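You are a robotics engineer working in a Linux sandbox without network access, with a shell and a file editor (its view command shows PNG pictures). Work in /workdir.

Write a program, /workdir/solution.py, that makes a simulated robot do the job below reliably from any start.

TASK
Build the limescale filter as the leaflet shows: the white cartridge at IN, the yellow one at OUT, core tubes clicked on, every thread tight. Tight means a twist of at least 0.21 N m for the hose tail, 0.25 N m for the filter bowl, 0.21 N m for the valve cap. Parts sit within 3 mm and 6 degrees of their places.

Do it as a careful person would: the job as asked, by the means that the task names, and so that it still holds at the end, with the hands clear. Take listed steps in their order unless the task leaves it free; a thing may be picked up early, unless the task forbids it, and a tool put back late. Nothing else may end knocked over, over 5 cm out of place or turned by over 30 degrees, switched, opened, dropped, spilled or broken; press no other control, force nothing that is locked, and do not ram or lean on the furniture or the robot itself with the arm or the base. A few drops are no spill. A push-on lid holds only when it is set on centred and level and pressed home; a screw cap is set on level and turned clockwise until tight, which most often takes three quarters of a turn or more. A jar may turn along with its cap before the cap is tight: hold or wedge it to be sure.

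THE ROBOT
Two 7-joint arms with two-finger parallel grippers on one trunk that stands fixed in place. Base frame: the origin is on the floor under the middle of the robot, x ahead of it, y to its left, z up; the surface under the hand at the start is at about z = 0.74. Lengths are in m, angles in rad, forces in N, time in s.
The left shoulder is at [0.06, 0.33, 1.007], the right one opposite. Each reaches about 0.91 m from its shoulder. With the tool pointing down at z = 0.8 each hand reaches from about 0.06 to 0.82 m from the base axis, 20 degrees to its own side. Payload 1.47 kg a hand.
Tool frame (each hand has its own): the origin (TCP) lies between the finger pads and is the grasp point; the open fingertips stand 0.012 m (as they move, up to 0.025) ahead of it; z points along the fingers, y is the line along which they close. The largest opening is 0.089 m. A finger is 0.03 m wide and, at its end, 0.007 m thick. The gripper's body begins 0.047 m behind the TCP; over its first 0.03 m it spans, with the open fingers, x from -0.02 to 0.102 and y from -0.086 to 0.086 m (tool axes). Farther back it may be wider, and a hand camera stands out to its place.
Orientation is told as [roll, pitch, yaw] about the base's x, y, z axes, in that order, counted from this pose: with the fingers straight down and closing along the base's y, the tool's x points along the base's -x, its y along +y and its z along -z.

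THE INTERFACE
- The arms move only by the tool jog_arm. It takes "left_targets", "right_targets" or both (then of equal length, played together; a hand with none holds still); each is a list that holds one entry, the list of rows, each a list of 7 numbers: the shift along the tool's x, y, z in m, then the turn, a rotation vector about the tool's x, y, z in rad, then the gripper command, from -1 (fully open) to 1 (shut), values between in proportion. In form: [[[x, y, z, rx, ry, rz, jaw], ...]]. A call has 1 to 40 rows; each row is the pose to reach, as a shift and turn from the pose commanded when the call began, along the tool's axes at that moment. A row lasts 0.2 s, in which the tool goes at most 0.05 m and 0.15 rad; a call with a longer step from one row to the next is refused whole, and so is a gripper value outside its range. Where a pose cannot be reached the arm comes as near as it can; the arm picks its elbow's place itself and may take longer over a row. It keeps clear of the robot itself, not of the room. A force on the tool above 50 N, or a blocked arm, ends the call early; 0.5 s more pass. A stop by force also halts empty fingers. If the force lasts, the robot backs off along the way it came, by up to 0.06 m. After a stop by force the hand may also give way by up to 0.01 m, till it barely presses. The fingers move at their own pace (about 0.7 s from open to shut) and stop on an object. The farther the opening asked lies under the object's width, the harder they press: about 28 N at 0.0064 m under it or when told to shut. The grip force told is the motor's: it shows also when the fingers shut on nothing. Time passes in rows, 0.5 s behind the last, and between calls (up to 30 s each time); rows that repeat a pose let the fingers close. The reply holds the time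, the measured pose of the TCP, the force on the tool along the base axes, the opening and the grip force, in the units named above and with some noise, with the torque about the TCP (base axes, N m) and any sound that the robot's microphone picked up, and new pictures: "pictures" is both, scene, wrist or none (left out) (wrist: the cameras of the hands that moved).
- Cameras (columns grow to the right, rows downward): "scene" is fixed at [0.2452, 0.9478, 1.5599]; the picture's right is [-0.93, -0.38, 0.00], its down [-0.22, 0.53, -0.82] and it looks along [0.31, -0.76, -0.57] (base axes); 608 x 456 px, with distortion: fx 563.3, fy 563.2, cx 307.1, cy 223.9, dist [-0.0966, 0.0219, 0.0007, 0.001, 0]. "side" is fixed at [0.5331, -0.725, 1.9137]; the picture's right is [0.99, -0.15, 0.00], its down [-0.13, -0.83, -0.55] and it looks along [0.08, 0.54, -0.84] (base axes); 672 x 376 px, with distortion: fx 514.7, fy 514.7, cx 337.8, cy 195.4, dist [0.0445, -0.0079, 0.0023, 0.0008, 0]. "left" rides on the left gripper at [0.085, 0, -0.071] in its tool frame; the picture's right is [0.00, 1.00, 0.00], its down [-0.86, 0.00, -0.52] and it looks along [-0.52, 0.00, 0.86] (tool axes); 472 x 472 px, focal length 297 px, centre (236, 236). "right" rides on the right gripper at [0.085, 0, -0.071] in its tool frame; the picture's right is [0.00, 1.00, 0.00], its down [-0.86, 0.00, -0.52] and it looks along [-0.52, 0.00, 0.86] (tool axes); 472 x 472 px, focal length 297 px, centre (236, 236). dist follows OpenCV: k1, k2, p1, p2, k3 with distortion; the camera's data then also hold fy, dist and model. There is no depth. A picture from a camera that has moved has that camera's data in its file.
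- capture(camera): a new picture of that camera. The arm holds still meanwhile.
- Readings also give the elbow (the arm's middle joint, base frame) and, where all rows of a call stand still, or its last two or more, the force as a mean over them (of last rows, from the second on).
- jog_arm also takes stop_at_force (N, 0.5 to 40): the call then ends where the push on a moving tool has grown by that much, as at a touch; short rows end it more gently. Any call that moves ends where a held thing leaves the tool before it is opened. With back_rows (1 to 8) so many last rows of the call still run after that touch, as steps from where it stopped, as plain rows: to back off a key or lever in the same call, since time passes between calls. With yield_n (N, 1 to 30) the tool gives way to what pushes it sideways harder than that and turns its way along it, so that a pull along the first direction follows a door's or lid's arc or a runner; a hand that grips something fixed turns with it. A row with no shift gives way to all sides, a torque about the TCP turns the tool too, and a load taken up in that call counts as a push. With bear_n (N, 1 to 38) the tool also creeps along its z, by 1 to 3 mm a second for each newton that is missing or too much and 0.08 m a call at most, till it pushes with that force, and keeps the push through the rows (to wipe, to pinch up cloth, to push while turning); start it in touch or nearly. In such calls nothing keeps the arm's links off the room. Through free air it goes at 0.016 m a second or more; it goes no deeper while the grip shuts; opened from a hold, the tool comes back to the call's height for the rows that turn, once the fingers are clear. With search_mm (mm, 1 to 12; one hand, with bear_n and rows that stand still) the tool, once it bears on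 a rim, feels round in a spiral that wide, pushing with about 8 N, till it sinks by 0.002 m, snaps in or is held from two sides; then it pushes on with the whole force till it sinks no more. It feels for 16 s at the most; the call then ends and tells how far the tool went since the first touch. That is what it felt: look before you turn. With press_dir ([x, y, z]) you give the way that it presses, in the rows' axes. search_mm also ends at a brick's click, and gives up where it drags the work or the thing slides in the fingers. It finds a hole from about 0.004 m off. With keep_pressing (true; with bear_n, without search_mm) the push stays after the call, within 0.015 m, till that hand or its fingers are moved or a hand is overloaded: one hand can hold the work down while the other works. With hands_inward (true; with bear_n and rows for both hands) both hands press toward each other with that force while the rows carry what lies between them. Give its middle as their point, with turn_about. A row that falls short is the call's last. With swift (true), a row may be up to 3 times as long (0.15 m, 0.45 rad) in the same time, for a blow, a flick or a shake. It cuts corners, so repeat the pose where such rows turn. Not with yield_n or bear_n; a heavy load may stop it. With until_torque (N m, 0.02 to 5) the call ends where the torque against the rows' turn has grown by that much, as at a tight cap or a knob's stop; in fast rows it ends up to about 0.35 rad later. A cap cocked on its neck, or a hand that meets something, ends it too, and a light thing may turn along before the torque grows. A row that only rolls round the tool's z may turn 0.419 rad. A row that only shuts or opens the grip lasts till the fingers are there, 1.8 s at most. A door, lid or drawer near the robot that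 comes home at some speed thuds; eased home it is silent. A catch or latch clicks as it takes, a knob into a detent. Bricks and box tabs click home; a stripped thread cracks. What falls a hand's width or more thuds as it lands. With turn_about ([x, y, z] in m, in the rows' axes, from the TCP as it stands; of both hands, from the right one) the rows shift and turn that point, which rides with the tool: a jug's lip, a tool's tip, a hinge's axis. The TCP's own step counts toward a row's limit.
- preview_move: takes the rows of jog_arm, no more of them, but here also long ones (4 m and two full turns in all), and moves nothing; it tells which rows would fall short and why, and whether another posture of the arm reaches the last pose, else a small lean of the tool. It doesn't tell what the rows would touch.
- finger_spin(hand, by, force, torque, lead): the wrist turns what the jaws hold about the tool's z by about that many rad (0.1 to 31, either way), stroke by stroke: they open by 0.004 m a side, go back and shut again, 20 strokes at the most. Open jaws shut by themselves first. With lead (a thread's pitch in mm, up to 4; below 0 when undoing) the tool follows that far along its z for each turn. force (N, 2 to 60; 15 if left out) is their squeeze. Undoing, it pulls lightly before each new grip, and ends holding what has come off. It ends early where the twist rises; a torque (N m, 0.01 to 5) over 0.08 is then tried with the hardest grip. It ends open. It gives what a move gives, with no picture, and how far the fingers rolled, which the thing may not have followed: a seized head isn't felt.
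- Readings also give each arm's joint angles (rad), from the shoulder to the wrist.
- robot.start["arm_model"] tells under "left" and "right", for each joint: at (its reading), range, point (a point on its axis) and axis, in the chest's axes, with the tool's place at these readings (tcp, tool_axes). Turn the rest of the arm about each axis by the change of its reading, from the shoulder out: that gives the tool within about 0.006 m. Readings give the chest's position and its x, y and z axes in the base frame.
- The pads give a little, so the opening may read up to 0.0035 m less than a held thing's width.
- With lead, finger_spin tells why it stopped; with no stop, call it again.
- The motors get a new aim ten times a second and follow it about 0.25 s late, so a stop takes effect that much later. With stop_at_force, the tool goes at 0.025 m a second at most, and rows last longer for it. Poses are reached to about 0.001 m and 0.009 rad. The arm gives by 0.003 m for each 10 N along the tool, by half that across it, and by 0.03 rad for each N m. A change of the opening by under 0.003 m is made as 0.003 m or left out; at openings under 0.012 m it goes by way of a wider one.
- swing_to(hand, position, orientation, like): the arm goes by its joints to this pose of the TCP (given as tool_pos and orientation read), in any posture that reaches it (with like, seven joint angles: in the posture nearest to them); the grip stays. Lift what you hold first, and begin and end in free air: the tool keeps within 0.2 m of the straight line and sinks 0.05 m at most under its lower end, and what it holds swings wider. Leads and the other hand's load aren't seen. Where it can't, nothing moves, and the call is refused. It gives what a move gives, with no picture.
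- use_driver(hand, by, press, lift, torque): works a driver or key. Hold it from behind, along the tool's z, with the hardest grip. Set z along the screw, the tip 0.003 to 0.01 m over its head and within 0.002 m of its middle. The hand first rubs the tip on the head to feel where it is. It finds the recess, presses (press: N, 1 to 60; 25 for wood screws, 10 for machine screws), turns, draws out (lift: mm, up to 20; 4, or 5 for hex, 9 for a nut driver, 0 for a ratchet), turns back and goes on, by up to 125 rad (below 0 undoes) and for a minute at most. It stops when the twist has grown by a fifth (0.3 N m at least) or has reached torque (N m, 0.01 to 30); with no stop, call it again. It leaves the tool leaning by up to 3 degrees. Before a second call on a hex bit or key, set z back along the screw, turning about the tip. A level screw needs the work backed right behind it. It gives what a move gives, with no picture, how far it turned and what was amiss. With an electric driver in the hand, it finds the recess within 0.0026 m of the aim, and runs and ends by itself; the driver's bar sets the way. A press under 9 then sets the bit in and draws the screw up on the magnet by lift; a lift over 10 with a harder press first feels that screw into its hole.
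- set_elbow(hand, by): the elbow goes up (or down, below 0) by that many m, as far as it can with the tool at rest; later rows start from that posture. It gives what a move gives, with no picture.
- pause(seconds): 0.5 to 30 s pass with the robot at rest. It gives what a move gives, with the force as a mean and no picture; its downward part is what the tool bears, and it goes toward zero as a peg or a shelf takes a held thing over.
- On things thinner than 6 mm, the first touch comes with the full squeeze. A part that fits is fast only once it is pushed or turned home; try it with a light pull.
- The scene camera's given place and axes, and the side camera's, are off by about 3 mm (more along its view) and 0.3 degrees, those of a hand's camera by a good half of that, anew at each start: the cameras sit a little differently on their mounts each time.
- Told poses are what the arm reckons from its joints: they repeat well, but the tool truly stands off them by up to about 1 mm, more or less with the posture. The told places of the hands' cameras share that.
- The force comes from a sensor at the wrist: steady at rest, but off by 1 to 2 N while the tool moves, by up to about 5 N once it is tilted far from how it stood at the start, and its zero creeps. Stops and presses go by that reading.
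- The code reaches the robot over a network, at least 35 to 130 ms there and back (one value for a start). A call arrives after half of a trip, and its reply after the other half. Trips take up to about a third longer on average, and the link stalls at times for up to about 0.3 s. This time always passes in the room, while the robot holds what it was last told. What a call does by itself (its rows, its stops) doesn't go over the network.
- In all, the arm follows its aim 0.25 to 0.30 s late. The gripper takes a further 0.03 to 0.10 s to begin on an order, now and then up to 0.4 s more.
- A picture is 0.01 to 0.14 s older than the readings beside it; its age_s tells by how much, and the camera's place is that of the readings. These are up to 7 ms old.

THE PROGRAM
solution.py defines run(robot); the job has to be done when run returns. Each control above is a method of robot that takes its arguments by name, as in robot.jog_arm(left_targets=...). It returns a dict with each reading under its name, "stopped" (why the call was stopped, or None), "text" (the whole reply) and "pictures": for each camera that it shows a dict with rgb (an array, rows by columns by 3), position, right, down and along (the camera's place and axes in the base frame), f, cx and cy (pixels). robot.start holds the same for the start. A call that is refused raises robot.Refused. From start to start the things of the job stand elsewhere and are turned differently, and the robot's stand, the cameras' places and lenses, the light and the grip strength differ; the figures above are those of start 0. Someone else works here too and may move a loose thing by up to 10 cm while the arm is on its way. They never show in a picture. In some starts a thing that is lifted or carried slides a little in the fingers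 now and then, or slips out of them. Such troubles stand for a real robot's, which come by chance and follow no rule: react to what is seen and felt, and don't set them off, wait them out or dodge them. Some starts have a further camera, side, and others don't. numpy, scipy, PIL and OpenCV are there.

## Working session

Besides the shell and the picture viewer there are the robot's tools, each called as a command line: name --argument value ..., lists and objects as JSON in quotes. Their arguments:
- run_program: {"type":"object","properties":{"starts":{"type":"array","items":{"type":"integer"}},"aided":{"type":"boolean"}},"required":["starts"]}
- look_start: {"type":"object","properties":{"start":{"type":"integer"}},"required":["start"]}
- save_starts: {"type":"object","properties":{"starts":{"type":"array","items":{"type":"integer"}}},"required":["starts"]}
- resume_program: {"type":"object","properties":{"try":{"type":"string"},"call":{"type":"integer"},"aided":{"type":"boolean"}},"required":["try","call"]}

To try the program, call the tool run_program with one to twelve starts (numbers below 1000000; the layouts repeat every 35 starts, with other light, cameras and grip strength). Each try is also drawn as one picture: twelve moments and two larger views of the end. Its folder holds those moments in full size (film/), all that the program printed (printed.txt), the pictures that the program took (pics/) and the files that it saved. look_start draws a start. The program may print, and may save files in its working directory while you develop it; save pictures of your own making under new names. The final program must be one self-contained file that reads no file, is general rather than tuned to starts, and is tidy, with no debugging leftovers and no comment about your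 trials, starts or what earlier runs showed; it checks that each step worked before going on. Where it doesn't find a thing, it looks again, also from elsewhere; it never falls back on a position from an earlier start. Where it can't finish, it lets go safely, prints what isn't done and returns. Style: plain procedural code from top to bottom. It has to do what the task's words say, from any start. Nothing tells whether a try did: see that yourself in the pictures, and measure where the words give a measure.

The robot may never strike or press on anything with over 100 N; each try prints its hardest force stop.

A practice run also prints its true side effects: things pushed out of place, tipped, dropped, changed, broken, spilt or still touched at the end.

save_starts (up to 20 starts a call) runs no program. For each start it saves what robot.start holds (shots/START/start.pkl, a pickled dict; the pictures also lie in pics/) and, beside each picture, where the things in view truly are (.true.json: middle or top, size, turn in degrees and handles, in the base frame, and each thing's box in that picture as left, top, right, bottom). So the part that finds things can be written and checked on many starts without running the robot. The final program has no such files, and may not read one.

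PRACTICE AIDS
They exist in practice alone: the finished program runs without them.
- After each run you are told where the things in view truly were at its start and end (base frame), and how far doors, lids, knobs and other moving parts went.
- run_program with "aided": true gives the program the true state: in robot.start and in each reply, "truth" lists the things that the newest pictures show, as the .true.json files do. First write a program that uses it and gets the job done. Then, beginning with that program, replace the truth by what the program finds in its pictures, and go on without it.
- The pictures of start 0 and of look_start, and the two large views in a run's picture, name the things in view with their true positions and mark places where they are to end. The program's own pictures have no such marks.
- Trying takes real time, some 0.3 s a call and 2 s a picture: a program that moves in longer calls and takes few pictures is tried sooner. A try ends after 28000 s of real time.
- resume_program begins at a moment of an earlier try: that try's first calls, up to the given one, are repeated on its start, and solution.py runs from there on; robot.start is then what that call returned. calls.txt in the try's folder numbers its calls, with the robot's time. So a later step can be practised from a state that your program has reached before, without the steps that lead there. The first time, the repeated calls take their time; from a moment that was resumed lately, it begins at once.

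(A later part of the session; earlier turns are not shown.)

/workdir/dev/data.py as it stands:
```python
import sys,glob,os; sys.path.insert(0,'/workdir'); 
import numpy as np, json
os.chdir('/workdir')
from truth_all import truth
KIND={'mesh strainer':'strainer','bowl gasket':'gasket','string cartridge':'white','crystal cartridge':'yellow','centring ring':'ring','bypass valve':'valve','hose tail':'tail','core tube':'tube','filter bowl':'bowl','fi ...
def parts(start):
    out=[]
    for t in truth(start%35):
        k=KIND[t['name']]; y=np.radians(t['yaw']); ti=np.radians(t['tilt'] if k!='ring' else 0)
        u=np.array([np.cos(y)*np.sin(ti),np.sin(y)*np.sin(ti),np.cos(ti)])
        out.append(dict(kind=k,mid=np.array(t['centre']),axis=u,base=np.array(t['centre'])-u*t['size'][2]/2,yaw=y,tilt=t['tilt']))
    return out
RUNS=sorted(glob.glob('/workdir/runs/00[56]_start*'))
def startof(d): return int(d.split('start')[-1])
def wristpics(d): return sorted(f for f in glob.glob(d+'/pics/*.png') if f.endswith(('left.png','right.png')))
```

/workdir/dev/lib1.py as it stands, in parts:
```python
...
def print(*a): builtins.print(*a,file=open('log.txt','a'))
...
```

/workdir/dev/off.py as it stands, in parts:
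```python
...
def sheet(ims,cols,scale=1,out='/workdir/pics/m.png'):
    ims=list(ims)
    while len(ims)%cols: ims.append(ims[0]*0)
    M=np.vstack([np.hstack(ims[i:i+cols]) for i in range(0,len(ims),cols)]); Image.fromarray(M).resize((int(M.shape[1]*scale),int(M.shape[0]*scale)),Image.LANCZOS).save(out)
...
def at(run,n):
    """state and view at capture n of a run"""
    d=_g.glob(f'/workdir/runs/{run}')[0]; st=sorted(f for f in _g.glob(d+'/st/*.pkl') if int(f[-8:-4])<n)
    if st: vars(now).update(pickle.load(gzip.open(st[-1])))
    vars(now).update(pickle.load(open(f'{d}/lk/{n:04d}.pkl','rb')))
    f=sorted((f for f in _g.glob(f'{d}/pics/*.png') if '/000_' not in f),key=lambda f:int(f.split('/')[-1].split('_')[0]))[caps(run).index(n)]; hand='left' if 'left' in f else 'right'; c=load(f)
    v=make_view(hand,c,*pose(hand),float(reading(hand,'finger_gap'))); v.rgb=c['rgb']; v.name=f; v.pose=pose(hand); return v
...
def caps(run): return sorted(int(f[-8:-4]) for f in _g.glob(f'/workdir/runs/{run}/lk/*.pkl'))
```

```bash
cd /workdir; d=runs/032_start289; head -5 $d/log.txt | cut -c1-900; awk '/===== fit tail OUT port/{f=1} f' $d/log.txt | cut -c1-230 | head -60
```

```text
[0 0s r0] ===== survey
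[1 2s r2]    elbow right [ 1.75 -0.71 -1.03  1.9  -0.6   1.64 -2.34] [ 0.81 -0.27 -0.47  1.94 -0.12  1.44 -2.77]
[23 24s r52] mount left [0.6562 0.0326 4.715 ] 0.86 [ 0.9 -0.4 -1.6 -1.6 -1.1 -2.9] sag -0.2
[33 40s r80] mount right [0.6541 0.0317 4.7116] 0.86 [ 0.6 -1.3 -0.2 -1.   3.4 -1.2] sag 0.1
[33 40s r107] found tub(554.2,-182.8,784.2 m1.26) tub(555.5,247.4,784.2 m1.24) whi(629.1,-178.0,778.6 m1.22) cap(502.2,65.2,759.4 m1.09) bow(726.9,255.8,773.4 t91 y-77 m1.03) rin(506.3,334.2,753.1 m1.02) tai(506.9,-168.8,761.5 t91 y42 m1.00) tai(475.1,-13.8,755.2 t90 y18 m0.99) bow(686.9,-195.7,774.2 t90 y-94 m0.98) rin(549.5,-381.5,745.8 m0.96) yel(649.8,242.5,778.6 m1.09) gas(639.2,-267.8,756.6 m1.03) gas(640.6,332.3,756.7 m0.93) str(415.7,36.4,751.3 m0.92) val(433.4,158.5,751.9 m0.89) str(528.6,132.7,758.4 m0.85) missing []
[253 499s r1267] ===== fit tail OUT port
[254 499s r1269] grip tai(506.9,-168.8,761.5 t91 y42 m1.00) left merit 2.67 [ 505.4 -170.1  777.8] [-2.4  -0.19  0.21] [ 6.5  0.  15.1] [ 0.97  0.   -0.26]
[257 507s r1280]    again tai(506.9,-168.8,761.5 t91 y42 m1.00) -> tai(509.4,-171.1,761.7 t89 y43) 0.96
[260 514s r1292] TROUBLE the tail was met too early
[272 533s r1322] found tai(507.9,-169.9,763.4 t92 y42 m1.07) missing []
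[272 533s r1322] ===== fit tail OUT port
[274 539s r1331] grip tai(507.9,-169.9,763.4 t92 y42 m1.07) left merit 2.69 [ 506.9 -170.8  776.4] [-2.41 -0.19  0.21] [ 5.   0.  12.1] [ 0.97  0.   -0.26]
[277 546s r1341]    again tai(507.9,-169.9,763.4 t92 y42 m1.07) -> tai(511.6,-167.0,763.8 t87 y42) 0.95
[280 552s r1357] TROUBLE the tail was met too early
[283 560s r1368]    swing left [0.69 0.83 0.09 0.84 0.22 1.5  1.48] [ 0.8   0.25  0.04  1.61 -0.01  1.28 -2.14] 
[284 561s r1369]    swing right [-0.21  0.26 -0.16  1.61  0.04  1.29 -2.17] [-0.33  0.25 -0.03  1.61  0.    1.28 -2.14] 
[294 576s r1393] found tai(507.8,-170.1,763.0 t92 y42 m1.08) missing []
[294 576s r1393] ===== fit tail OUT port
[296 582s r1403] grip tai(507.8,-170.1,763.0 t92 y42 m1.08) left merit 2.69 [ 506.8 -171.   776.1] [-2.41 -0.19  0.22] [ 5.   0.  12.1] [ 0.97  0.   -0.26]
[299 589s r1414]    again tai(507.8,-170.1,763.0 t92 y42 m1.08) -> tai(510.7,-169.6,763.4 t88 y43) 0.93
[302 595s r1429] TROUBLE the tail was met too early
[305 602s r1440]    swing left [ 0.86  0.85 -0.28  0.83  0.5   1.54  1.38] [ 0.79  0.25  0.06  1.61 -0.01  1.28 -2.13] 
[306 604s r1442]    swing right [-0.33  0.25 -0.02  1.61  0.    1.28 -2.14] [-0.33  0.25 -0.02  1.61  0.    1.28 -2.14] 
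[316 619s r1469] found tai(507.7,-170.0,763.1 t92 y42 m1.04) missing []
[316 619s r1469] ===== fit tail OUT port
[318 625s r1477] grip tai(507.7,-170.0,763.1 t92 y42 m1.04) left merit 2.69 [ 506.8 -170.9  776.1] [-2.41 -0.19  0.22] [ 5.   0.  12.1] [ 0.97  0.   -0.26]
[321 631s r1487]    again tai(507.7,-170.0,763.1 t92 y42 m1.04) -> tai(510.9,-169.3,763.7 t88 y43) 0.97
[324 638s r1505] TROUBLE the tail was met too early
[327 645s r1514]    swing left [ 0.86  0.84 -0.28  0.84  0.49  1.54  1.38] [ 0.8   0.25  0.05  1.61 -0.01  1.28 -2.14] 
[328 646s r1515]    swing right [-0.34  0.25 -0.02  1.61  0.01  1.28 -2.15] [-0.34  0.25 -0.02  1.61  0.01  1.28 -2.15] 
[338 661s r1541] found tai(507.7,-170.0,763.2 t91 y42 m1.05) missing []
[338 661s r1541] ===== fit tail OUT port
[340 667s r1549] grip tai(507.7,-170.0,763.2 t91 y42 m1.05) left merit 3.17 [ 507.4 -170.3  778.3] [-2.41 -0.28  0.31] [ 6.5  0.  13.6] [ 0.92  0.   -0.38]
[343 674s r1560]    again tai(507.7,-170.0,763.2 t91 y42 m1.05) -> tai(511.5,-168.7,764.2 t88 y41) 0.97
[346 681s r1574] TROUBLE the tail was met too early
[349 688s r1586]    swing left [ 0.79  0.9  -0.26  0.76  0.6   1.6   1.34] [ 0.76  0.25  0.09  1.61 -0.02  1.28 -2.13] 
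[350 688s r1588]    swing right [-0.34  0.26 -0.01  1.6   0.    1.29 -2.14] [-0.34  0.26 -0.01  1.6   0.    1.28 -2.14] 
[360 703s r1613] found tai(507.8,-170.1,762.8 t91 y42 m1.07) missing []
[360 703s r1613] ===== fit tail OUT port
[362 709s r1622] grip tai(507.8,-170.1,762.8 t91 y42 m1.07) left merit 2.69 [ 507.1 -170.8  777.3] [-2.41 -0.19  0.21] [ 5.   0.  13.6] [ 0.97  0.   -0.26]
[365 715s r1632]    again tai(507.8,-170.1,762.8 t91 y42 m1.07) -> tai(510.8,-169.2,763.7 t88 y43) 0.91
[368 722s r1646] TROUBLE the tail was met too early
[371 729s r1657]    swing left [ 0.87  0.84 -0.3   0.84  0.5   1.53  1.38] [ 0.75  0.25  0.1   1.61 -0.03  1.28 -2.12] 
[372 730s r1658]    swing right [-0.34  0.26 -0.01  1.6   0.    1.29 -2.14] [-0.34  0.26 -0.01  1.6   0.    1.29 -2.14] 
[382 744s r1682] found tai(507.7,-170.0,763.1 t91 y42 m1.05) missing []
[382 744s r1682] ===== fit tail OUT port
[384 750s r1690] grip tai(507.7,-170.0,763.1 t91 y42 m1.05) left merit 3.17 [ 507.4 -170.3  778.1] [-2.42 -0.28  0.31] [ 6.5  0.  13.6] [ 0.92  0.   -0.38]
[387 756s r1699]    again tai(507.7,-170.0,763.1 t91 y42 m1.05) -> tai(510.4,-169.1,763.4 t89 y44) 0.91
[390 762s r1715] TROUBLE the tail was met too early
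[393 770s r1725]    swing left [ 0.83  0.85 -0.31  0.86  0.64  1.56  1.35] [ 0.75  0.25  0.1   1.61 -0.03  1.28 -2.12] 
[394 770s r1726]    swing right [-0.34  0.25 -0.01  1.61  0.    1.28 -2.14] [-0.34  0.25 -0.01  1.61  0.    1.28 -2.14] 
[404 785s r1750] found tai(507.9,-170.1,763.1 t91 y42 m1.07) missing []
[404 785s r1750] ===== fit tail OUT port
[406 791s r1760] grip tai(507.9,-170.1,763.1 t91 y42 m1.07) left merit 2.69 [ 506.9 -171.   776.2] [-2.41 -0.19  0.21] [ 5.   0.  12.1] [ 0.97  0.   -0.26]
[409 798s r1769]    again tai(507.9,-170.1,763.1 t91 y42 m1.07) -> tai(511.0,-169.0,764.1 t87 y43) 0.94
[412 805s r1786] TROUBLE the tail was met too early
[415 812s r1795] END real 1795
```

```bash
cd /workdir; d=runs/032_start298; awk '/===== fit bowl IN neck/{f=1} f' $d/log.txt | cut -c1-230 | head -70
```

```text
[495 971s r2431] ===== fit bowl IN neck
[496 971s r2432] grip bow(716.5,315.6,786.2 m0.92) left merit 3.00 [716.5 315.6 814. ] [-2.7  0.  -0. ] [ 0.   0.  27.8] [-0. -0. -1.]
[498 975s r2438]    again bow(716.5,315.6,786.2 m0.92) -> bow(717.3,316.4,786.2) 0.94
[501 983s r2452]    closed 0.0521 [ 0.1 -0.2  0.3]
[505 987s r2464]    slide [0.1 0.3 2.3] [-0.004  0.002 -1.   ] [0.26 0.17 0.17 0.2  0.19]
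[505 987s r2464]    head 0.6 [-4.1  0.5  0. ] [-0.1  0.1  0. ] yaw 4.7024
[508 989s r2476]    nudge [-4.9  0.5 -8.1] [-0.4  0.7 -0.3] [-0.6 -0.2  0.1] [-0.  -0.2  0.3]
[509 992s r2487]    lower gate 0.857 [-0.  -0.2 -3.2] [ -0.    0.5 -40.8] True [0.4 0.7 1.3] [-0.07 -0.08  0.  ]
[510 993s r2495]    pushed  [ -0.7   0.1 -39.7] [-0.1  0.2  6.9]
[511 1010s r2586]    search the left tool went since the first touch: [0.0025, 0.0008, -0.005] [ -2.4   0.1 -34.6] [-3.1  0.7  9.2]
[515 1014s r2605]    head 0.47 [-0.1 -0.1  0. ] [ 0.  -0.1  0. ] yaw 4.7023
[519 1018s r2612]    nudge [-1.7 -1.3 -3. ] [-0.1 -0.5  0.5] [-0.2 -0.8  0.6] [0.  0.3 0.3] [-0.1  0.2 -0.1]
[520 1020s r2620]    lower gate 0.857 [-0.1  0.2 -3.6] [ -0.8   0.4 -35.1] True [-0.3  0.8  1.1] [-0.11 -0.04  0.  ]
[521 1022s r2628]    pushed  [ -1.6   0.8 -34.8] [-0.9  1.3  8. ]
[522 1039s r2723]    search the left tool went since the first touch: [-0.0028, -0.0017, 0.0] [  0.8   3.1 -34.6] [ 1.7 -0.9  7.2]
[526 1043s r2741]    head 0.42 [0.1 0.3 0. ] [ 0.1 -0.1  0. ] yaw 4.7028
[530 1046s r2749]    nudge [ 4.4  1.1 -2.2] [ 0.1 -0.8 -0.2] [0.3 0.7 0.2] [0.3 0.6 0.3] [-0.7 -0.8 -0.7]
[531 1049s r2756]    lower gate 0.857 [-0.7 -0.8 -4.2] [ -0.8  -0.  -34.8] True [-0.5  0.9  1.2] [-0.09 -0.06  0.  ]
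[532 1051s r2764]    pushed  [ -1.5   0.2 -34.6] [-0.8  0.7  7. ]
[533 1068s r2851]    search the left tool went since the first touch: [-0.0027, -0.0015, -0.0001] [  0.5   1.7 -34.5] [ 2.  -0.5  7. ]
[535 1071s r2865] TROUBLE the bowl does not go on at the IN neck
[536 1071s r2867] put [472.4 531.8 809.4] [1.96 0.   0.  ]
[538 1078s r2884]    touched False [ -0.5  -0.4 -15.1]
[540 1081s r2888] TROUBLE the bowl was not held as it seemed
[543 1084s r2893]    swing left [-0.4  -0.04 -0.06  2.07 -0.    1.11 -1.63] [-0.49  0.26  0.04  1.6  -0.01  1.28 -2.13] 
[544 1086s r2896]    swing right [ 0.16  0.29 -0.58  1.62  0.16  1.28 -2.25] [-0.35  0.25  0.    1.61 -0.    1.28 -2.14] 
[553 1095s r2917] found bow(490.8,499.5,766.2 t92 y113 m1.11) missing []
[553 1095s r2917] ===== fit bowl IN neck
[554 1095s r2922] grip bow(490.8,499.5,766.2 t92 y113 m1.11) left merit 4.89 [488.4 505.3 777.3] [-1.17 -0.51 -0.21] [ 0.5  0.  12.8] [ 0.87  0.   -0.5 ]
[556 1102s r2929]    again bow(490.8,499.5,766.2 t92 y113 m1.11) -> bow(490.9,498.7,766.1 t91 y112) 0.94
[559 1110s r2941]    closed 0.0517 [ 0.3 -0.  -0.7]
[561 1110s r2946] put [467.5 542.9 786.3] [ 1.96 -0.96 -0.4 ]
[564 1121s r2969]    touched True [-0.6 -0.2 -2.2]
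[567 1123s r2974]    again bow(471.7,532.1,779.5) -> bow(471.6,532.2,779.5) 1.1
[568 1123s r2974] grip bow(471.6,532.2,779.5) left merit 3.00 [471.5 532.3 807.3] [ 1.97 -0.   -0.  ] [ 0.   0.  27.8] [-0. -0. -1.]
[570 1126s r2980]    again bow(471.6,532.2,779.5) -> bow(472.7,532.1,779.4) 0.88
[575 1135s r2993]    closed 0.0517 [-0.2 -0.5 -0.3]
[579 1140s r3007]    slide [-0.2 -0.8  1.4] [-0.004 -0.001 -1.   ] [1.02 0.92 0.83 0.62 0.54]
[579 1140s r3007]    head 0.54 [1.7 0.5 0. ] [ 0.  -0.1  0. ] yaw 4.7084
[582 1146s r3022]    lower gate 0.857 [-0.1  0.1 -3.5] [-0.2  0.2  2.8] False [-0.4  0.8  0.1] [-0.09 -0.05  0.01]
[583 1146s r3023]    head 0.69 [0.5 0.1 0. ] [ 0. -0.  0.] yaw 4.7049
[587 1150s r3031]    nudge [ 0.3  0.3 -0.2] [ 0.3  0.2 -0.4] [ 0.3  0.2 -0.4] [-0.8  0.1  0.2] [ 0.6 -1.1  0.4]
[588 1151s r3036]    lower gate 0.7965 [ 0.6 -1.1 -3.1] [-0.2  1.  -2.8] True [-0.1  0.5  0.7] [-0.11 -0.01  0.  ]
[589 1153s r3043]    pushed  [-0.3  0.8 -2.5] [-1.8  0.5  7.4]
[590 1153s r3082]    NOTE the left tool went since the first touch: [-0.001, -0.002, -0.0042] | stopped in row 2 (left hand): it sank and bears again, or is held from two sides; the commanded pose is now the measured one
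[590 1161s r3082]    search the left tool went since the first touch: [-0.001, -0.002, -0.0042] |  [0.  0.7 1.6] [-1.1  0.7  1.5]
[597 1229s r3309]    spin fingers rolled: 17.279 | strokes: 7 z 852.5 0.0645 -2.909
[598 1251s r3387]    spin fingers rolled: 1.449 | strokes: 3 | stopped: the twist at the wrist rose to the torque asked for z 851.8 0.0645 -1.559
[603 1255s r3393]    nudge [-0.2  0.9  0.2] [-0.4 -1.  -0.9] [0.6 0.  0. ] [ 0.5 -0.1 -0.1] [-0.4 -0.2  0.3]
[608 1262s r3418]    tighten zero 0.010 0.44 0.42 [-5.1  1.3  9.5] z 852.0
[609 1264s r3431]    eased [-3.1 -0.9  1.2]
[612 1266s r3437]    head 0.71 [-0.1 -0.2  0. ] [ 0.1 -0.   0. ] yaw 4.7126
[612 1266s r3437] ===== fit bowl OUT neck
[614 1270s r3444] grip bow(423.5,-349.2,779.5) right merit 2.84 [ 423.5 -349.2  807.3] [-2.79 -0.    0.  ] [ 0.   0.  27.8] [-0. -0. -1.]
[616 1273s r3450]    again bow(423.5,-349.2,779.5) -> bow(423.9,-348.3,779.4) 0.91
[619 1281s r3462]    closed 0.0508 [ 0.4 -0.2 -0.3]
[621 1282s r3468] put [ 408.  -236.4  807.6] [ 1.57 -0.01  0.  ]
[623 1289s r3483]    touched True [0.7 0.4 0.1]
[626 1292s r3488]    again bow(408.5,-235.8,779.5) -> bow(407.9,-238.2,779.4) 1.0
[629 1300s r3502] grip bow(407.9,-238.2,779.4) left merit 3.00 [ 407.9 -238.2  807.2] [ 0.97 -0.    0.  ] [ 0.   0.  27.8] [-0. -0. -1.]
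[631 1305s r3511]    again bow(407.9,-238.2,779.4) -> bow(409.1,-238.0,779.3) 0.92
[635 1314s r3525]    closed 0.0521 [ 0.3 -0.3 -0.8]
[636 1314s r3529]    NOTE stopped in row 2 (left hand): the held thing left the tool; the commanded pose is now the measured one
[636 1315s r3529] TROUBLE the part slipped out of the fingers
[647 1332s r3567] found bow(411.0,-239.5,779.4 m0.93) missing []
[647 1332s r3567] ===== fit bowl OUT neck
[648 1339s r3578]    elbow right [-0.62 -0.52  0.76  2.38  0.38  1.18 -0.08] [-0.2  -0.4   0.41  2.39  0.18  1.13  0.11]
[650 1343s r3584] grip bow(411.0,-239.5,779.4 m0.93) left merit 3.00 [ 411.  -239.5  807.2] [ 1.87 -0.   -0.  ] [ 0.   0.  27.8] [-0. -0. -1.]
[652 1349s r3594]    again bow(411.0,-239.5,779.4 m0.93) -> bow(412.6,-239.4,779.4) 0.96
[656 1357s r3607]    closed 0.0517 [-0.4 -0.1 -0. ]
```

```bash
cd /workdir; grep -h "lower gate 0.857\|lower gate 0.856" -A2 runs/03[012]_*/log.txt | grep -B1 -A1 "pushed" | cut -c1-200 | head -60; sed -n 705,716p runs/032_start299/calls.txt | cut -c1-250
```

```text
[449 957s r2253]    lower gate 0.856 [-0.2 -0.4 -3.4] [ -0.3  -1.1 -74.9] True [0.8 0.7 0. ] [-0.08  0.12  0.  ]
[450 959s r2259]    pushed  [  0.4   0.7 -55.5] [0.6 0.2 0.4]
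[451 959s r2297]    NOTE the left tool went since the first touch: [-0.0029, 0.0008, 0.0001] | stopped in row 2 (left hand): it sank and bears again, or is held from two sides; the commanded pose is n
--
[412 875s r2243]    lower gate 0.856 [ 0.1  0.3 -3.4] [  0.3   0.4 -75. ] True [-0.2  0.1 -0.4] [ 0.01 -0.04  0.  ]
[413 877s r2251]    pushed  [ -0.3   0.6 -74.9] [-1.8  0.4  6.8]
[414 877s r2277]    NOTE the left tool went since the first touch: [0.0017, 0.0009, -0.0618] | stopped in row 2 (left hand): it sank and bears again, or is held from two sides; the commanded pose is n
--
[423 896s r2316]    lower gate 0.856 [-0.2  0.5 -3.7] [ -1.1  -0.1 -30.7] True [ 2.6 -0.3 -2.3] [ 0.   -0.05  0.  ]
[424 898s r2324]    pushed  [ -1.4   0.  -11.9] [ 3.   0.4 -0.4]
[425 898s r2371]    NOTE the left tool went since the first touch: [-0.0035, -0.0018, -0.0002] | stopped in row 2 (left hand): it sank and bears again, or is held from two sides; the commanded pose is
--
[447 934s r2427]    lower gate 0.856 [-0.2 -0.6 -4. ] [  0.2   0.2 -10.7] True [ 1.4 -0.4 -0.5] [-0.05 -0.03  0.  ]
[448 936s r2435]    pushed  [-1.2  0.7  0.3] [0.8 0.  4.8]
[453 941s r2452]    head 0.84 [-0.5  0.2  0. ] [-0.   0.3  0. ] yaw 4.6896
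--
[466 958s r2491]    lower gate 0.856 [ 0.1 -0.3 -3.2] [-0.   0.3 -9. ] True [ 0.3  0.5 -0.8] [-0.03 -0.06  0.  ]
[467 960s r2500]    pushed  [-1.  -0.4  1.7] [-1.1  2.1  9. ]
[472 966s r2521]    head 0.58 [-0.8 -0.3  0. ] [ 0. -0.  0.] yaw 4.6875
--
[494 1029s r2773]    lower gate 0.856 [ 0.2 -0.2 -3.2] [ -0.3   0.6 -10. ] True [-0.9  0.4  0.8] [-0.02 -0.02 -0.03]
[495 1031s r2779]    pushed  [-0.   0.4 -9.5] [-3.   0.6  7.8]
[496 1031s r2795]    NOTE the left tool went since the first touch: [-0.001, 0.001, -0.0102] | stopped in row 2 (left hand): it sank and bears again, or is held from two sides; the commanded pose is n
--
[539 1107s r2943]    lower gate 0.856 [-0.2  0.1 -3.4] [ -0.3   0.3 -11.3] True [0.4 0.3 1. ] [-0.04  0.03 -0.02]
[540 1109s r2953]    pushed  [ -0.6   0.3 -11. ] [-0.6  0.2  8. ]
[541 1109s r2973]    NOTE the left tool went since the first touch: [-0.0015, 0.0011, -0.011] | stopped in row 2 (left hand): it sank and bears again, or is held from two sides; the commanded pose is 
--
[399 866s r2208]    lower gate 0.856 [ 0.2 -0.3 -3.5] [  0.5   1.  -75.2] True [0.3 0.8 0.6] [-0.12  0.03 -0.02]
[400 867s r2215]    pushed  [ -0.3   1.  -75.1] [-1.2  0.6  7.4]
[401 867s r2243]    NOTE the left tool went since the first touch: [0.0024, 0.0001, -0.075] | stopped in row 2 (left hand): it sank and bears again, or is held from two sides; the commanded pose is no
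--
[454 961s r2420]    lower gate 0.856 [-0.1 -0.  -3.3] [  0.2   0.6 -10.7] True [0.4 1.1 1.5] [-0.19  0.   -0.01]
[455 963s r2428]    pushed  [ -0.4   1.  -10.5] [-0.8  1.6  7.5]
[456 963s r2440]    NOTE the left tool went since the first touch: [0.0009, -0.001, -0.0109] | stopped in row 2 (left hand): it sank and bears again, or is held from two sides; the commanded pose is n
--
[480 1002s r2515]    lower gate 0.856 [ 0.8 -0.4 -3.5] [ -0.2  -0.4 -10.2] True [0.7 0.3 1.4] [-0.06  0.11  0.01]
[481 1003s r2523]    pushed  [ -0.8  -0.9 -10.1] [0.2 0.2 7.6]
[482 1003s r2546]    NOTE the right tool went since the first touch: [0.0018, -0.0023, -0.0109] | stopped in row 2 (right hand): it sank and bears again, or is held from two sides; the commanded pose 
--
[425 895s r2378]    lower gate 0.856 [-0.  -0.4 -3.7] [  0.1   0.1 -74.9] True [ 0.3 -0.1  1.1] [ 0.    0.03 -0.01]
[426 897s r2385]    pushed  [ -0.3   0.3 -74.8] [-1.4  0.5  7.3]
[427 897s r2420]    NOTE the left tool went since the first touch: [-0.0057, -0.0007, -0.0621] | stopped in row 2 (left hand): it sank and bears again, or is held from two sides; the commanded pose is
--
[434 913s r2443]    lower gate 0.856 [ 0.2  0.  -3.8] [ -0.3   0.6 -74.9] True [ 0.2 -0.2  1.5] [ 0.03  0.   -0.01]
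[435 915s r2450]    pushed  [ -0.8   1.  -75. ] [-1.4  1.1  7.7]
[436 915s r2485]    NOTE the left tool went since the first touch: [-0.0036, -0.0007, -0.0621] | stopped in row 2 (left hand): it sank and bears again, or is held from two sides; the commanded pose is
--
[442 931s r2508]    lower gate 0.856 [-0.2  0.1 -3.1] [ -0.3  -0.2 -75.1] True [ 0.3 -0.1  1.4] [-0.02  0.03 -0.02]
[443 933s r2514]    pushed  [ -0.7  -0.  -75. ] [-1.9  0.5  7.7]
[444 933s r2548]    NOTE the left tool went since the first touch: [-0.0018, -0.0017, -0.0616] | stopped in row 2 (left hand): it sank and bears again, or is held from two sides; the commanded pose is
--
[498 1020s r2722]    lower gate 0.856 [ 0.3 -0.5 -4.1] [ 0.4  0.1 -8.6] True [-0.1 -0.6  1.6] [ 0.05  0.04 -0.02]
[499 1022s r2728]    pushed  [0.2 0.3 1. ] [-2.5 -1.1  2.7]
[504 1028s r2742]    head 0.71 [-0.2  0.6  0. ] [-0.1 -0.   0. ] yaw 4.7053
--
[536 1073s r2838]    lower gate 0.856 [-0.2  0.4 -3.2] [ -0.7   0.1 -10.9] True [0.4 0.4 0.7] [-0.06  0.08  0.03]
[537 1075s r2848]    pushed  [ -1.1   0.  -10.9] [-0.7  0.   7.9]
[538 1075s r2878]    NOTE the right tool went since the first touch: [0.0, -0.0037, -0.0109] | stopped in row 2 (right hand): it sank and bears again, or is held from two sides; the commanded pose is 
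--
705 1287.0 s jog_arm
706 1287.8 s jog_arm
707 1288.9 s jog_arm
708 1290.4 s jog_arm
709 1292.3 s jog_arm
710 1302.6 s jog_arm
711 1304.7 s jog_arm
712 1305.6 s jog_arm
713 1305.7 s capture
714 1306.9 s jog_arm
715 1308.8 s jog_arm
716 1309.3 s preview_move
```

```bash
cd /workdir; ls runs/032_start298/ov | tr '\n' ' ' | tail -c 400; python3 - <<'EOF'
import sys; sys.path.insert(0,'/workdir/dev')
from off import *
r='032_start298'; C=caps(r); sel=[n for n in C if 496<=n<=580]; print(sel)
ims=[]
for n in [498,505,515,526,579]:
    v=at(r,n); ims.append(v.rgb[::-1,::-1])
sheet(ims,3,1.0)
EOF
```

```text
jpg 0397_3.jpg 0408_4.jpg 0408_5.jpg 0411_6.jpg 0418_7.jpg 0423_8.jpg 0423_9.jpg 0426_0.jpg 0436_1.jpg 0439_2.jpg 0449_3.jpg 0460_4.jpg 0460_5.jpg 0464_6.jpg 0474_7.jpg 0480_8.jpg 0487_9.jpg 0495_0.jpg 0495_1.jpg 0498_2.jpg 0505_3.jpg 0515_4.jpg 0526_5.jpg 0556_6.jpg 0567_7.jpg 0570_8.jpg 0579_9.jpg 0583_0.jpg 0612_1.jpg 0616_2.jpg 0626_3.jpg 0631_4.jpg 0652_5.jpg 0660_6.jpg 0666_7.jpg 0689_8.jpg [498, 505, 515, 526, 547, 550, 553, 556, 567, 570, 579]
```

View /workdir/pics/m.png

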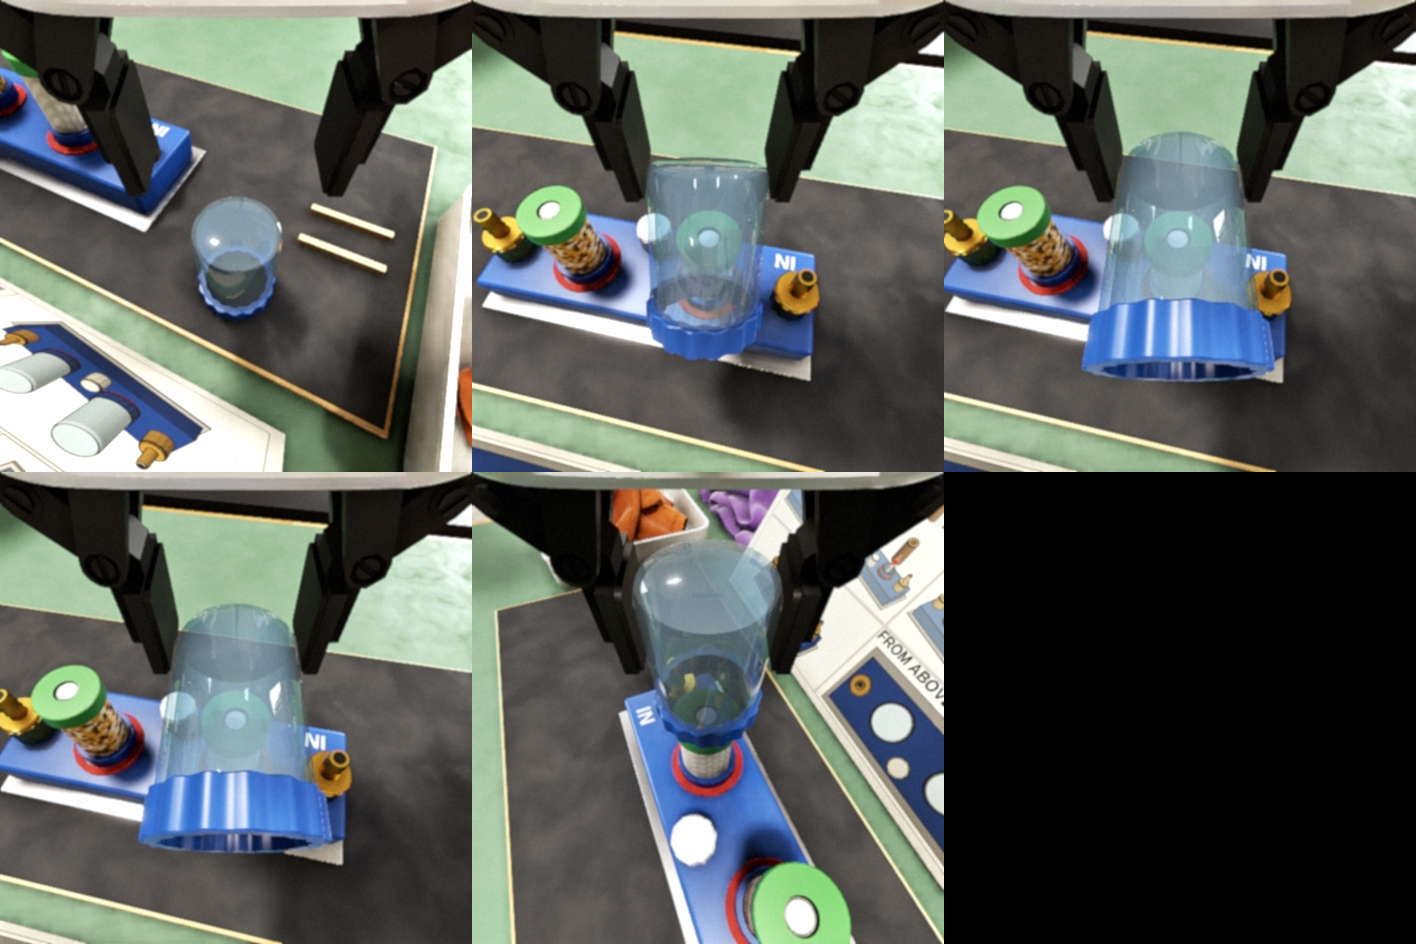

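```bash
cd /workdir; cat dev/devtools.py; cat src/d_plan.py
```

```text
# ================================================================ dev only
import os, pickle, json, time, traceback
from PIL import Image
DEV = SimpleNamespace(calls=0, troubles=0, n=0, truth=[], t0=time.time())
def mm(v): return np.round(np.asarray(v, float) * 1000, 1)
def log(*a):
    with open('log.txt', 'a') as f: print(f'[{DEV.calls} {now.reply["clock"]:.0f}s r{time.time() - DEV.t0:.0f}]', *a, file=f)
def extra(r):
    return ' | '.join(l for l in r['text'].split('\n') if not l.startswith(('clock', 'left_', 'right_', 'chest', 'truth', 'left joints allow', 'right joints allow')))[:260]
def describe(p):
    t = np.degrees(tilt_of(p.axis))
    return f"{p.kind[:3]}({p.middle[0]*1000:.1f},{p.middle[1]*1000:.1f},{p.middle[2]*1000:.1f}" + (f" t{t:.0f} y{np.degrees(np.arctan2(p.axis[1], p.axis[0])):.0f}" if t > 2 else '') + (f" m{p.merit:.2f}" if hasattr(p, 'merit') else '') + ')'
def overlay(view, parts, head=None):
    os.makedirs('ov', exist_ok=True); z = 2
    im = cv2.resize((255 * (np.clip(view.image, 0, 255) / 255) ** 0.8).astype(np.uint8), None, fx=z, fy=z, interpolation=cv2.INTER_CUBIC)
    sets = [part_outline(p, view) for p in parts] + ([head_outline(head, view)] if head is not None else [])
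    for (q, _, w), col in zip(sets[::-1], [(255, 0, 255), (0, 255, 255), (255, 255, 0)]):
        for a in q[(w > 0) & is_free(view, q)]: cv2.circle(im, tuple(((a + 0.25) * z * 16).round().astype(int)), 14, col, -1, cv2.LINE_AA, 4)
    DEV.n += 1; Image.fromarray(im[::-1, ::-1]).save(f'ov/{DEV.calls:04d}_{DEV.n % 10}.jpg', quality=88)
def state():
    s = {k: v for k, v in vars(now).items() if k not in ('robot', 'candidates', 'ends', 'first_views')}
    s['reply'] = {k: v for k, v in now.reply.items() if k != 'pictures'}
    return s
def dump():
    os.makedirs('st', exist_ok=True); import gzip
    pickle.dump(state(), gzip.open(f'st/{DEV.calls:04d}.pkl', 'wb', 1))
class Stop(BaseException): pass
def count_trouble():
    DEV.troubles += 1
    if DEV.troubles >= OPT.get('troubles', 99): raise Stop()
class Counted:
    def __init__(s, robot): s.r = robot; s.Refused = robot.Refused; s.start = robot.start
    def __getattr__(s, name):
        def call(**kw):
            if name == 'capture':
                os.makedirs('lk', exist_ok=True)
                pickle.dump({k: v for k, v in state().items() if k not in ('floor', 'clutter', 'bare', 'area', 'inland')}, open(f'lk/{DEV.calls + 1:04d}.pkl', 'wb'))
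            DEV.calls += 1
            try: r = getattr(s.r, name)(**kw)
            except s.Refused as e:
                DEV.calls -= 1; log('REFUSED', name, e); raise
            tr = r.get('truth') or []
            DEV.truth += [t for t in (tr.get('things', []) if isinstance(tr, dict) else tr) if isinstance(t, dict)]
            if name == 'preview_move':
                if 'fall short' in r['text']: log('   preview', r['text'][:200])
            elif 'heard' in r.get('text', '') or (r.get('stopped') and 'as much as was asked' not in r['stopped'] and name == 'jog_arm'): log('   NOTE', extra(r))
            if r.get('clock', 0) > OPT.get('until', 1e9) or time.time() - DEV.t0 > OPT.get('real', 1e9): raise Stop()
            return r
        return call
OPT = json.load(open('/workdir/dev/options.json'))
def opt(name, default=None):
    return OPT.get('by', {}).get(os.getcwd().split('start')[-1], {}).get(name, OPT.get(name, default))
def begin_dev():
    now.robot = Counted(now.robot); start = os.getcwd().split('start')[-1]
    if now.reply['clock'] > 0:
        import gzip
        s = pickle.load(gzip.open(opt('state'))); DEV.calls = int(opt('state').split('/')[-1][:4]); s.pop('reply'); vars(now).update(s); DEV.resumed = 1
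    if 'steps' in OPT: DEV.last = OPT['steps']
_run, _fit, _screw = run, fit, screw_on
def screw_on(hand, kind, socket):
    if kind not in opt('nothreads', []): _screw(hand, kind, socket)
def fit(kind, socket):
    if len(now.done) >= opt('steps', 99): raise Stop()
    if kind not in opt('only', [kind]): return
    return _fit(kind, socket)
_stand, _set_on = stand_bowls_up, set_on
NAMES = {'strainer': 'mesh strainer', 'gasket': 'bowl gasket', 'white cartridge': 'string cartridge', 'yellow cartridge': 'crystal cartridge', 'ring': 'centring ring', 'valve': 'bypass valve', 'tail': 'hose tail', 'tube': 'core tube', 'bowl': 'filter bowl', 'cap': 'valve cap'}
def drop_test():
    start = int(os.getcwd().split('start')[-1]); rng = np.random.default_rng(start); kinds = list(SHAPE); done = 0
    for i in range(10):
        if done >= opt('drops'): break
        kind = opt('kinds', kinds)[(start * 3 + i) % len(opt('kinds', kinds))]
        parts = [p for p in now.loose if p.kind == kind and not hasattr(p, 'skip') and (upright(p) or kind in ('tail', 'cap'))]
        if not parts: continue
        part = parts[rng.integers(len(parts))]; sockets = [s for k, s in STEPS if k == kind]; socket = sockets[rng.integers(len(sockets))]
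        users = hands_for(kind, socket, now.head) or [nearest_hand(spot_of(socket, now.head))]
        try:
            hand = upright(part) and take(part, users, True) or take(part, users, False)
            if not hand: continue
            held = now.held[hand]; spot = spot_of(socket, now.head); axes = pose(hand)[1]
            axes = wound(hand, spot, winding(hand, pose(hand)[0], yaw_and_lean(axes)[0]))[1]
            goal = descent(straight_hold(kind), socket, axes)[0]; path = way(hand, pose(hand), goal)
            far = np.array([np.linalg.norm((p - goal[0])[:2]) for p, _ in path]); limit = rng.uniform(0.005, 0.10) if rng.random() < opt('near', 0.7) else rng.uniform(0.05, far[0])
            cut = int(np.argmax(far < limit)); path = path[:min(cut + 2, len(path))]
            if len(path) > 22: follow({hand: path[:-10]}); path = path[-10:]
            rows = rows_for(hand, path)
            rows.append(list(rows[-1]))
            for row in rows[-1 - int(rng.random() < 0.3):]: row[6] = max(-1.0, 1 - 2 * (grip_width(kind) + 0.012) / WIDEST)
            now.held[hand] = None; now.opening[hand] = grip_width(kind) + 0.012; jog({hand: rows}); stay(hand, 3); done += 1
            now.lost_at = pose(hand)[0]; log('DROP', kind, 'from', mm(pose(hand)[0]), 'socket', socket, 'off', round(limit * 1000)); clear_hands(False); DEV.truth = []; dump()
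            others = [p for p in now.loose]; find_missing()
            seen = [t for t in DEV.truth if t['name'] == NAMES[kind]]
            seen = [t for t in seen if not any(np.linalg.norm(np.array(t['centre']) - p.middle) < 0.012 for p in others if p.kind == kind)]
            got = [p for p in now.loose if p.kind == kind and not any(p is q for q in others)]
            t = seen[-1] if seen else None
            if t: c = np.array(t['centre']); local = (c - [*now.head[:2], 0]) @ turn(now.head[2] * UP)
            log('RESULT', kind, 'true', (mm(c), 'on head', mm(local), {k: v for k, v in t.items() if 'tilt' in k or 'turn' in k or 'yaw' in k or 'lean' in k}) if t else None, 'got', [describe(p) for p in got], 'err', mm(np.linalg.norm(got[0].middle - c)) if got and t else None)
            if not got:
                p = new_part(kind, c if t else [0.21, 0, 0.75]); p.skip = True; now.loose.append(p)
            elif opt('regrip') and np.abs(((got[0].middle - [*now.head[:2], 0]) @ turn(now.head[2] * UP))[:2] / [0.17, 0.085]).max() < 1:
                move_to_table(got[0], list(SIDE)); log('REGRIPPED', kind)
        except Trouble as trouble:
            log('TROUBLE', trouble)
            try: clear_hands(False); find_missing()
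            except Trouble as trouble: log('TROUBLE', trouble)
    raise Stop()
def stand_bowls_up():
    if 'bowl' in opt('only', ['bowl']): _stand()
    if opt('drops'): drop_test()
def set_on(hand, kind, socket):
    if kind == 'gasket' and opt('miss'):
        a = np.random.uniform(0, 6.3); d = opt('miss') * np.array([np.cos(a), np.sin(a), 0]); log('MISS', mm(d)); now.held[hand].middle += d
    _set_on(hand, kind, socket)
_survey = survey
def survey():
    if not now.head_known or not vars(DEV).pop('resumed', 0): _survey()
_stay = stay
def stay(hand, rows, **options):
    if opt('weak') and options.get('bear_n') == 20: options['bear_n'] = 3
    return _stay(hand, rows, **options)
def run(robot):
    try: _run(robot)
    except Stop: log('STOPPED by dev limit')
    except Exception: log(traceback.format_exc()); raise
    log('END real %.0f' % (time.time() - DEV.t0))
# ---------------------------------------------------------------- choosing grips and places


def grip_width(kind):
    return 0.0108 if kind == 'gasket' else 2 * FITTING[kind].grip[0]


def open_width(kind):
    return grip_width(kind) + (0.012 if kind == 'gasket' else 0.016)


def up_in_tool(slant):
    """A direction in the tool frame that slants from the fingers' line toward the camera."""
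    return np.array([np.sin(slant), 0, -np.cos(slant)])


def ways_down(part):
    """How a part held like this (tool frame) can be set down, the best first.

    Each is a merit, the tool's slant, and how far the hand then stays above the part's lowest point.
    """
    slant = np.arctan2(part.axis[0], -part.axis[2])
    local, room = hand_points(round(open_width(part.kind), 3))
    options = [(3 - 4 * left, slant - np.sign(slant) * left)
               for left in np.arange(0, min(FITTING[part.kind].rights_itself, abs(slant)) + 1e-6, 0.07)]
    options.append((0, slant - np.copysign(np.pi / 2, slant)))
    return [(merit - 0.3 * abs(lean), lean,
             (local @ up_in_tool(lean) - room).min() - (rims(part) @ up_in_tool(lean)).min())
            for merit, lean in options if -1.06 < -lean < 1.06]


def straight_hold(kind):
    """The part in the tool frame when it is held upright in the usual way; a gasket is held by its wall."""
    middle = tip_length(grip_width(kind)) + FITTING[kind].tips - LENGTH[kind] / 2
    return new_part(kind, [0, 0.0226 * (kind == 'gasket'), middle], -UP)


@cache
def holds(kind, straight):
    """Ways to hold a part, by its slant in the fingers: its axis, its middles (tool frame) and their merits."""
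    tip, usual = tip_length(grip_width(kind)), straight_hold(kind).middle
    if kind == 'gasket':
        return [(-UP, np.array([usual, usual * [1, -1, 1]]), np.full(2, 3.0))]
    if straight:
        return [(-UP, usual[None], np.array([3.0]))]
    _, low, high = FITTING[kind].grip
    middles, found = box(np.arange(-0.04, 0.0401, 0.0015), [0], np.arange(-0.05, 0.04, 0.0015) + tip), []
    for slant in np.radians(np.arange(-172.5, 180.1, 7.5)):
        axis = up_in_tool(slant)
        spine = middles[:, None] + (np.linspace(low, high, 31)[:, None] - LENGTH[kind] / 2) * axis
        on_pad = (np.abs(spine[..., 0]) < 0.0135) & (spine[..., 2] < tip - 0.001) & (spine[..., 2] > tip - 0.033)
        contact = on_pad.mean(axis=1) * (high - low)
        centred = new_part(kind, [0, 0, 0], axis)
        merits = np.full(len(middles), -np.inf)
        for merit, lean, room in ways_down(centred):
            merits = np.maximum(merits, np.where(room - middles @ up_in_tool(lean) > 0.0005, merit, -np.inf))
        depth = np.minimum(tip - spine[..., 2], 0.0145 - np.abs(spine[..., 0])).max(axis=1)
        merits += 1.5 * ramp(contact / min(high - low, 0.022), 0, 0.8) + ramp(depth, 0, 0.007)
        merits -= 8 * np.linalg.norm(middles - [0, 0, tip - 0.012], axis=1)
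        good = (contact > min(0.3 * (high - low), 0.012)) & (middles[:, 2] + rims(centred)[..., 2].min() > -0.03)
        good &= np.isfinite(merits)
        if good.any():
            order = np.flatnonzero(good)[np.argsort(-merits[good])]
            found.append((axis, middles[order], merits[order]))
    return found


def ease_of(hand, points, axes, gap, maps, rise):
    """How well the hand does at these points for room, reach and its wrist: 0 at best, minus infinity if not at all."""
    tight, roomy = maps
    reach = np.minimum(spare_reach(hand, points, axes), spare_reach(hand, points + rise * UP, axes))
    amount = np.abs(winding(hand, points, yaw_and_lean(axes)[0]) - np.pi)
    possible = (clearance(tight, hand, points, axes, gap) > 0) & (reach > 0.001) & (amount < 2.55)
    crowding = sum(clearance(heights, hand, points, axes, gap) < 0 for heights in roomy)
    return np.where(possible, -0.4 * crowding - ramp(reach, 0.03, 0) - 0.6 * ramp(amount, 2.0, 2.6)
                    - ramp(reach, 0.3, 0.45) - 2 * ramp(wrist_bend(hand, points, axes), 0.6, 0.1), -np.inf)


def clearance_maps(but=None):
    """Height maps widened by the least margin, and by more comfortable ones."""
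    heights = height_map(but)
    return cv2.dilate(heights, disc(0.002)), [cv2.dilate(heights, disc(margin)) for margin in (0.006, 0.012, 0.02)]


def approach(part, axes):
    """The offset from a grip to where the fingers are clear above the part, square to their closing line."""
    heading = unit(UP - axes[2, 1] * axes[:, 1])
    return heading * (np.ptp(rims(part) @ heading) * 0.65 + 0.025)


def grips(part, hands, straight):
    """Ways for these hands to take the part, the best first: merit, hand, pose, and the part in the tool frame."""
    maps, gap, found = clearance_maps(part), open_width(part.kind), []
    if part.kind == 'gasket':
        maps = maps[0] - 0.001, [heights - 0.001 for heights in maps[1]]
    tips = hand_points(round(gap, 3))[0][:16]
    closings = spokes(32) @ across(part.axis)
    for (axis, middles, merits), closing in product(holds(part.kind, straight), closings[np.abs(closings[:, 2]) < 0.6]):
        axes = (np.column_stack([part.axis, closing, np.cross(part.axis, closing)])
                @ np.array([axis, [0, 1, 0], np.cross(axis, [0, 1, 0])]))
        lean = tilt_of(-axes[:, 2])
        if lean > 1.06:
            continue
        points = part.middle - middles @ axes.T
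        ends = points[:, None] + tips @ axes.T
        free = np.flatnonzero((ends[..., 2] - maps[0][cells_of(ends)]).min(axis=1) > 0.0012)
        chosen = free[np.unique(np.geomspace(1, len(free), 10).astype(int)) - 1] if len(free) else free
        for hand in hands if len(chosen) else ():
            back = approach(part, axes)
            merit = merits[chosen] + ease_of(hand, points[chosen], axes, gap, maps, back[2] + 0.025)
            for share in 0.3, 0.6, 1:
                merit[clearance(maps[0], hand, points[chosen] + share * back, axes, gap) < 0] = -np.inf
            best = merit.argmax()
            sight = np.linspace(part.middle, points[chosen[best]] + back + axes @ CAMERA, 16)[2:]
            hidden = (sight[:, 2] < maps[0][cells_of(sight)]).any()
            drawback = 0.5 * lean + 2 * abs(closing[2]) + 1.5 * hidden
            drawback += 2 * closing[0] ** 2 * (part.kind == 'gasket')  # along its sticks, the fingers rest on both
            if np.isfinite(merit[best]):
                found.append((merit[best] - drawback, hand, (points[chosen[best]], axes),
                              new_part(part.kind, middles[chosen[best]], axis)))
    return sorted(found, key=lambda grip: -grip[0])


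def hands_for(kind, socket, head):
    """The hands that reach the socket with this part from straight above."""
    return [hand for hand in SIDE if reach_to(hand, kind, socket, head) > 0.001]


def reach_to(hand, kind, socket, head):
    fitting = FITTING[kind]
    return spare_reach(hand, spot_of(socket, head) + (max(fitting.gates[0], 0.82) + fitting.tips + 0.044) * UP)


def places(hand, users):
    """Where and how the held part can be set down on the bare table for one of the users, the best first."""
    held, maps = now.held[hand], clearance_maps()
    _, lean, _ = max(ways_down(held), key=lambda option: option[0] + 1000 * min(option[2], 0))
    up = up_in_tool(lean)
    standing = up @ held.axis > 0.7
    room = ndimage.distance_transform_edt((now.bare > 0) & (maps[0] < TABLE + 0.001)) * CELL
    room = room[::8, ::8] - (RADIUS[held.kind] if standing else np.hypot(RADIUS[held.kind], LENGTH[held.kind] / 2))
    spots = CORNER + 8 * CELL * np.argwhere(room > 0.012)
    spots = np.column_stack([spots, np.full(len(spots), TABLE + held.middle @ up - (rims(held) @ up).min())])
    above = spots + 0.12 * UP
    merits = (2 * ramp(room[room > 0.012], 0.01, 0.055) - 2 * ramp(spots[:, 0], 0.40, 0.32)
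              + ramp(now.inland[cells_of(spots)], 0.04, 0.14)
              + 0.5 * (np.minimum(*[spare_reach(user, above) for user in SIDE]) > 0.02)
              + 5 * (np.max([spare_reach(user, above) for user in users], axis=0) > 0.02)
              - np.linalg.norm(spots - pose(hand)[0], axis=1))
    found = []
    for yaw in np.arange(16) * np.pi / 8:
        axes = tool_axes(yaw) @ turn([0, lean, 0])
        points = spots - axes @ held.middle
        merit = merits + ease_of(hand, points + 0.003 * UP, axes, open_width(held.kind), maps, 0.06)
        if not standing:  # across the arm's line it is easiest to take up again
            merit -= 1.5 * np.abs(unit(spots - shoulder(hand)) @ axes @ held.axis)
        found += [(merit[best], (points[best], axes)) for best in np.argsort(-merit)[:2] if np.isfinite(merit[best])]
    return [goal for _, goal in sorted(found, key=lambda place: -place[0])]


def descent(held, socket, axes):
    """The poses by which a hand, turned like this, brings the part that it holds down on the socket.

    A gasket's free side is dipped behind the neck first and drawn against it; then the held side swings down.
    """
    _, _, radius, _, rim = SOCKET[socket]
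    if held.kind != 'gasket':
        point, fitting = seated(held.kind, socket).middle - axes @ held.middle, FITTING[held.kind]
        return [(point + (fitting.gates[0] + 0.012 - fitting.seat) * UP, axes), (point, axes)]
    level = turn(np.cross(axes @ held.axis, UP)) @ axes
    free = unit(level @ (held.middle * [1, 1, 0]) * [1, 1, 0])
    edge, poses = foot_of(held) + BORES['gasket'][0] * free @ level, []
    for tilt, out, depth in (0.22, 0.007, -0.008), (0.22, 0.007, 0.004), (0.22, -0.0025, 0.004), (0.11, -0.0025, 0.004):
        axes = turn(tilt * np.cross(UP, free)) @ level
        poses.append((spot_of(socket, now.head) + (radius + out) * free + (rim - depth) * UP - axes @ edge, axes))
    return poses


def hover(hand, held, socket):
    """Takes the hand over the socket, turned so that it can go down there; returns how it is turned."""
    maps, gap, found = clearance_maps(), grip_width(held.kind) + 0.01, []
    for yaw in np.arange(32) * np.pi / 16:
        first, *_, last = descent(held, socket, tool_axes(yaw))
        merit = min(ease_of(hand, first[0], first[1], gap, maps, 0.007),
                    ease_of(hand, last[0] + (0.006 if held.kind == 'gasket' else 0.001) * UP, last[1], gap, maps, 0))
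        roll = abs(winding(hand, first[0], yaw) - np.pi - reading(hand, 'joint angles')[6])
        found += [(merit - 0.05 * roll, yaw)] * bool(np.isfinite(merit))
    for _, yaw in sorted(found, reverse=True)[:8]:
        poses = descent(held, socket, tool_axes(yaw))
        if reachable(hand, poses):
            travel(hand, poses[0])
            return tool_axes(yaw)
    raise Trouble(f'the {hand} hand has no way to the {socket}')
```

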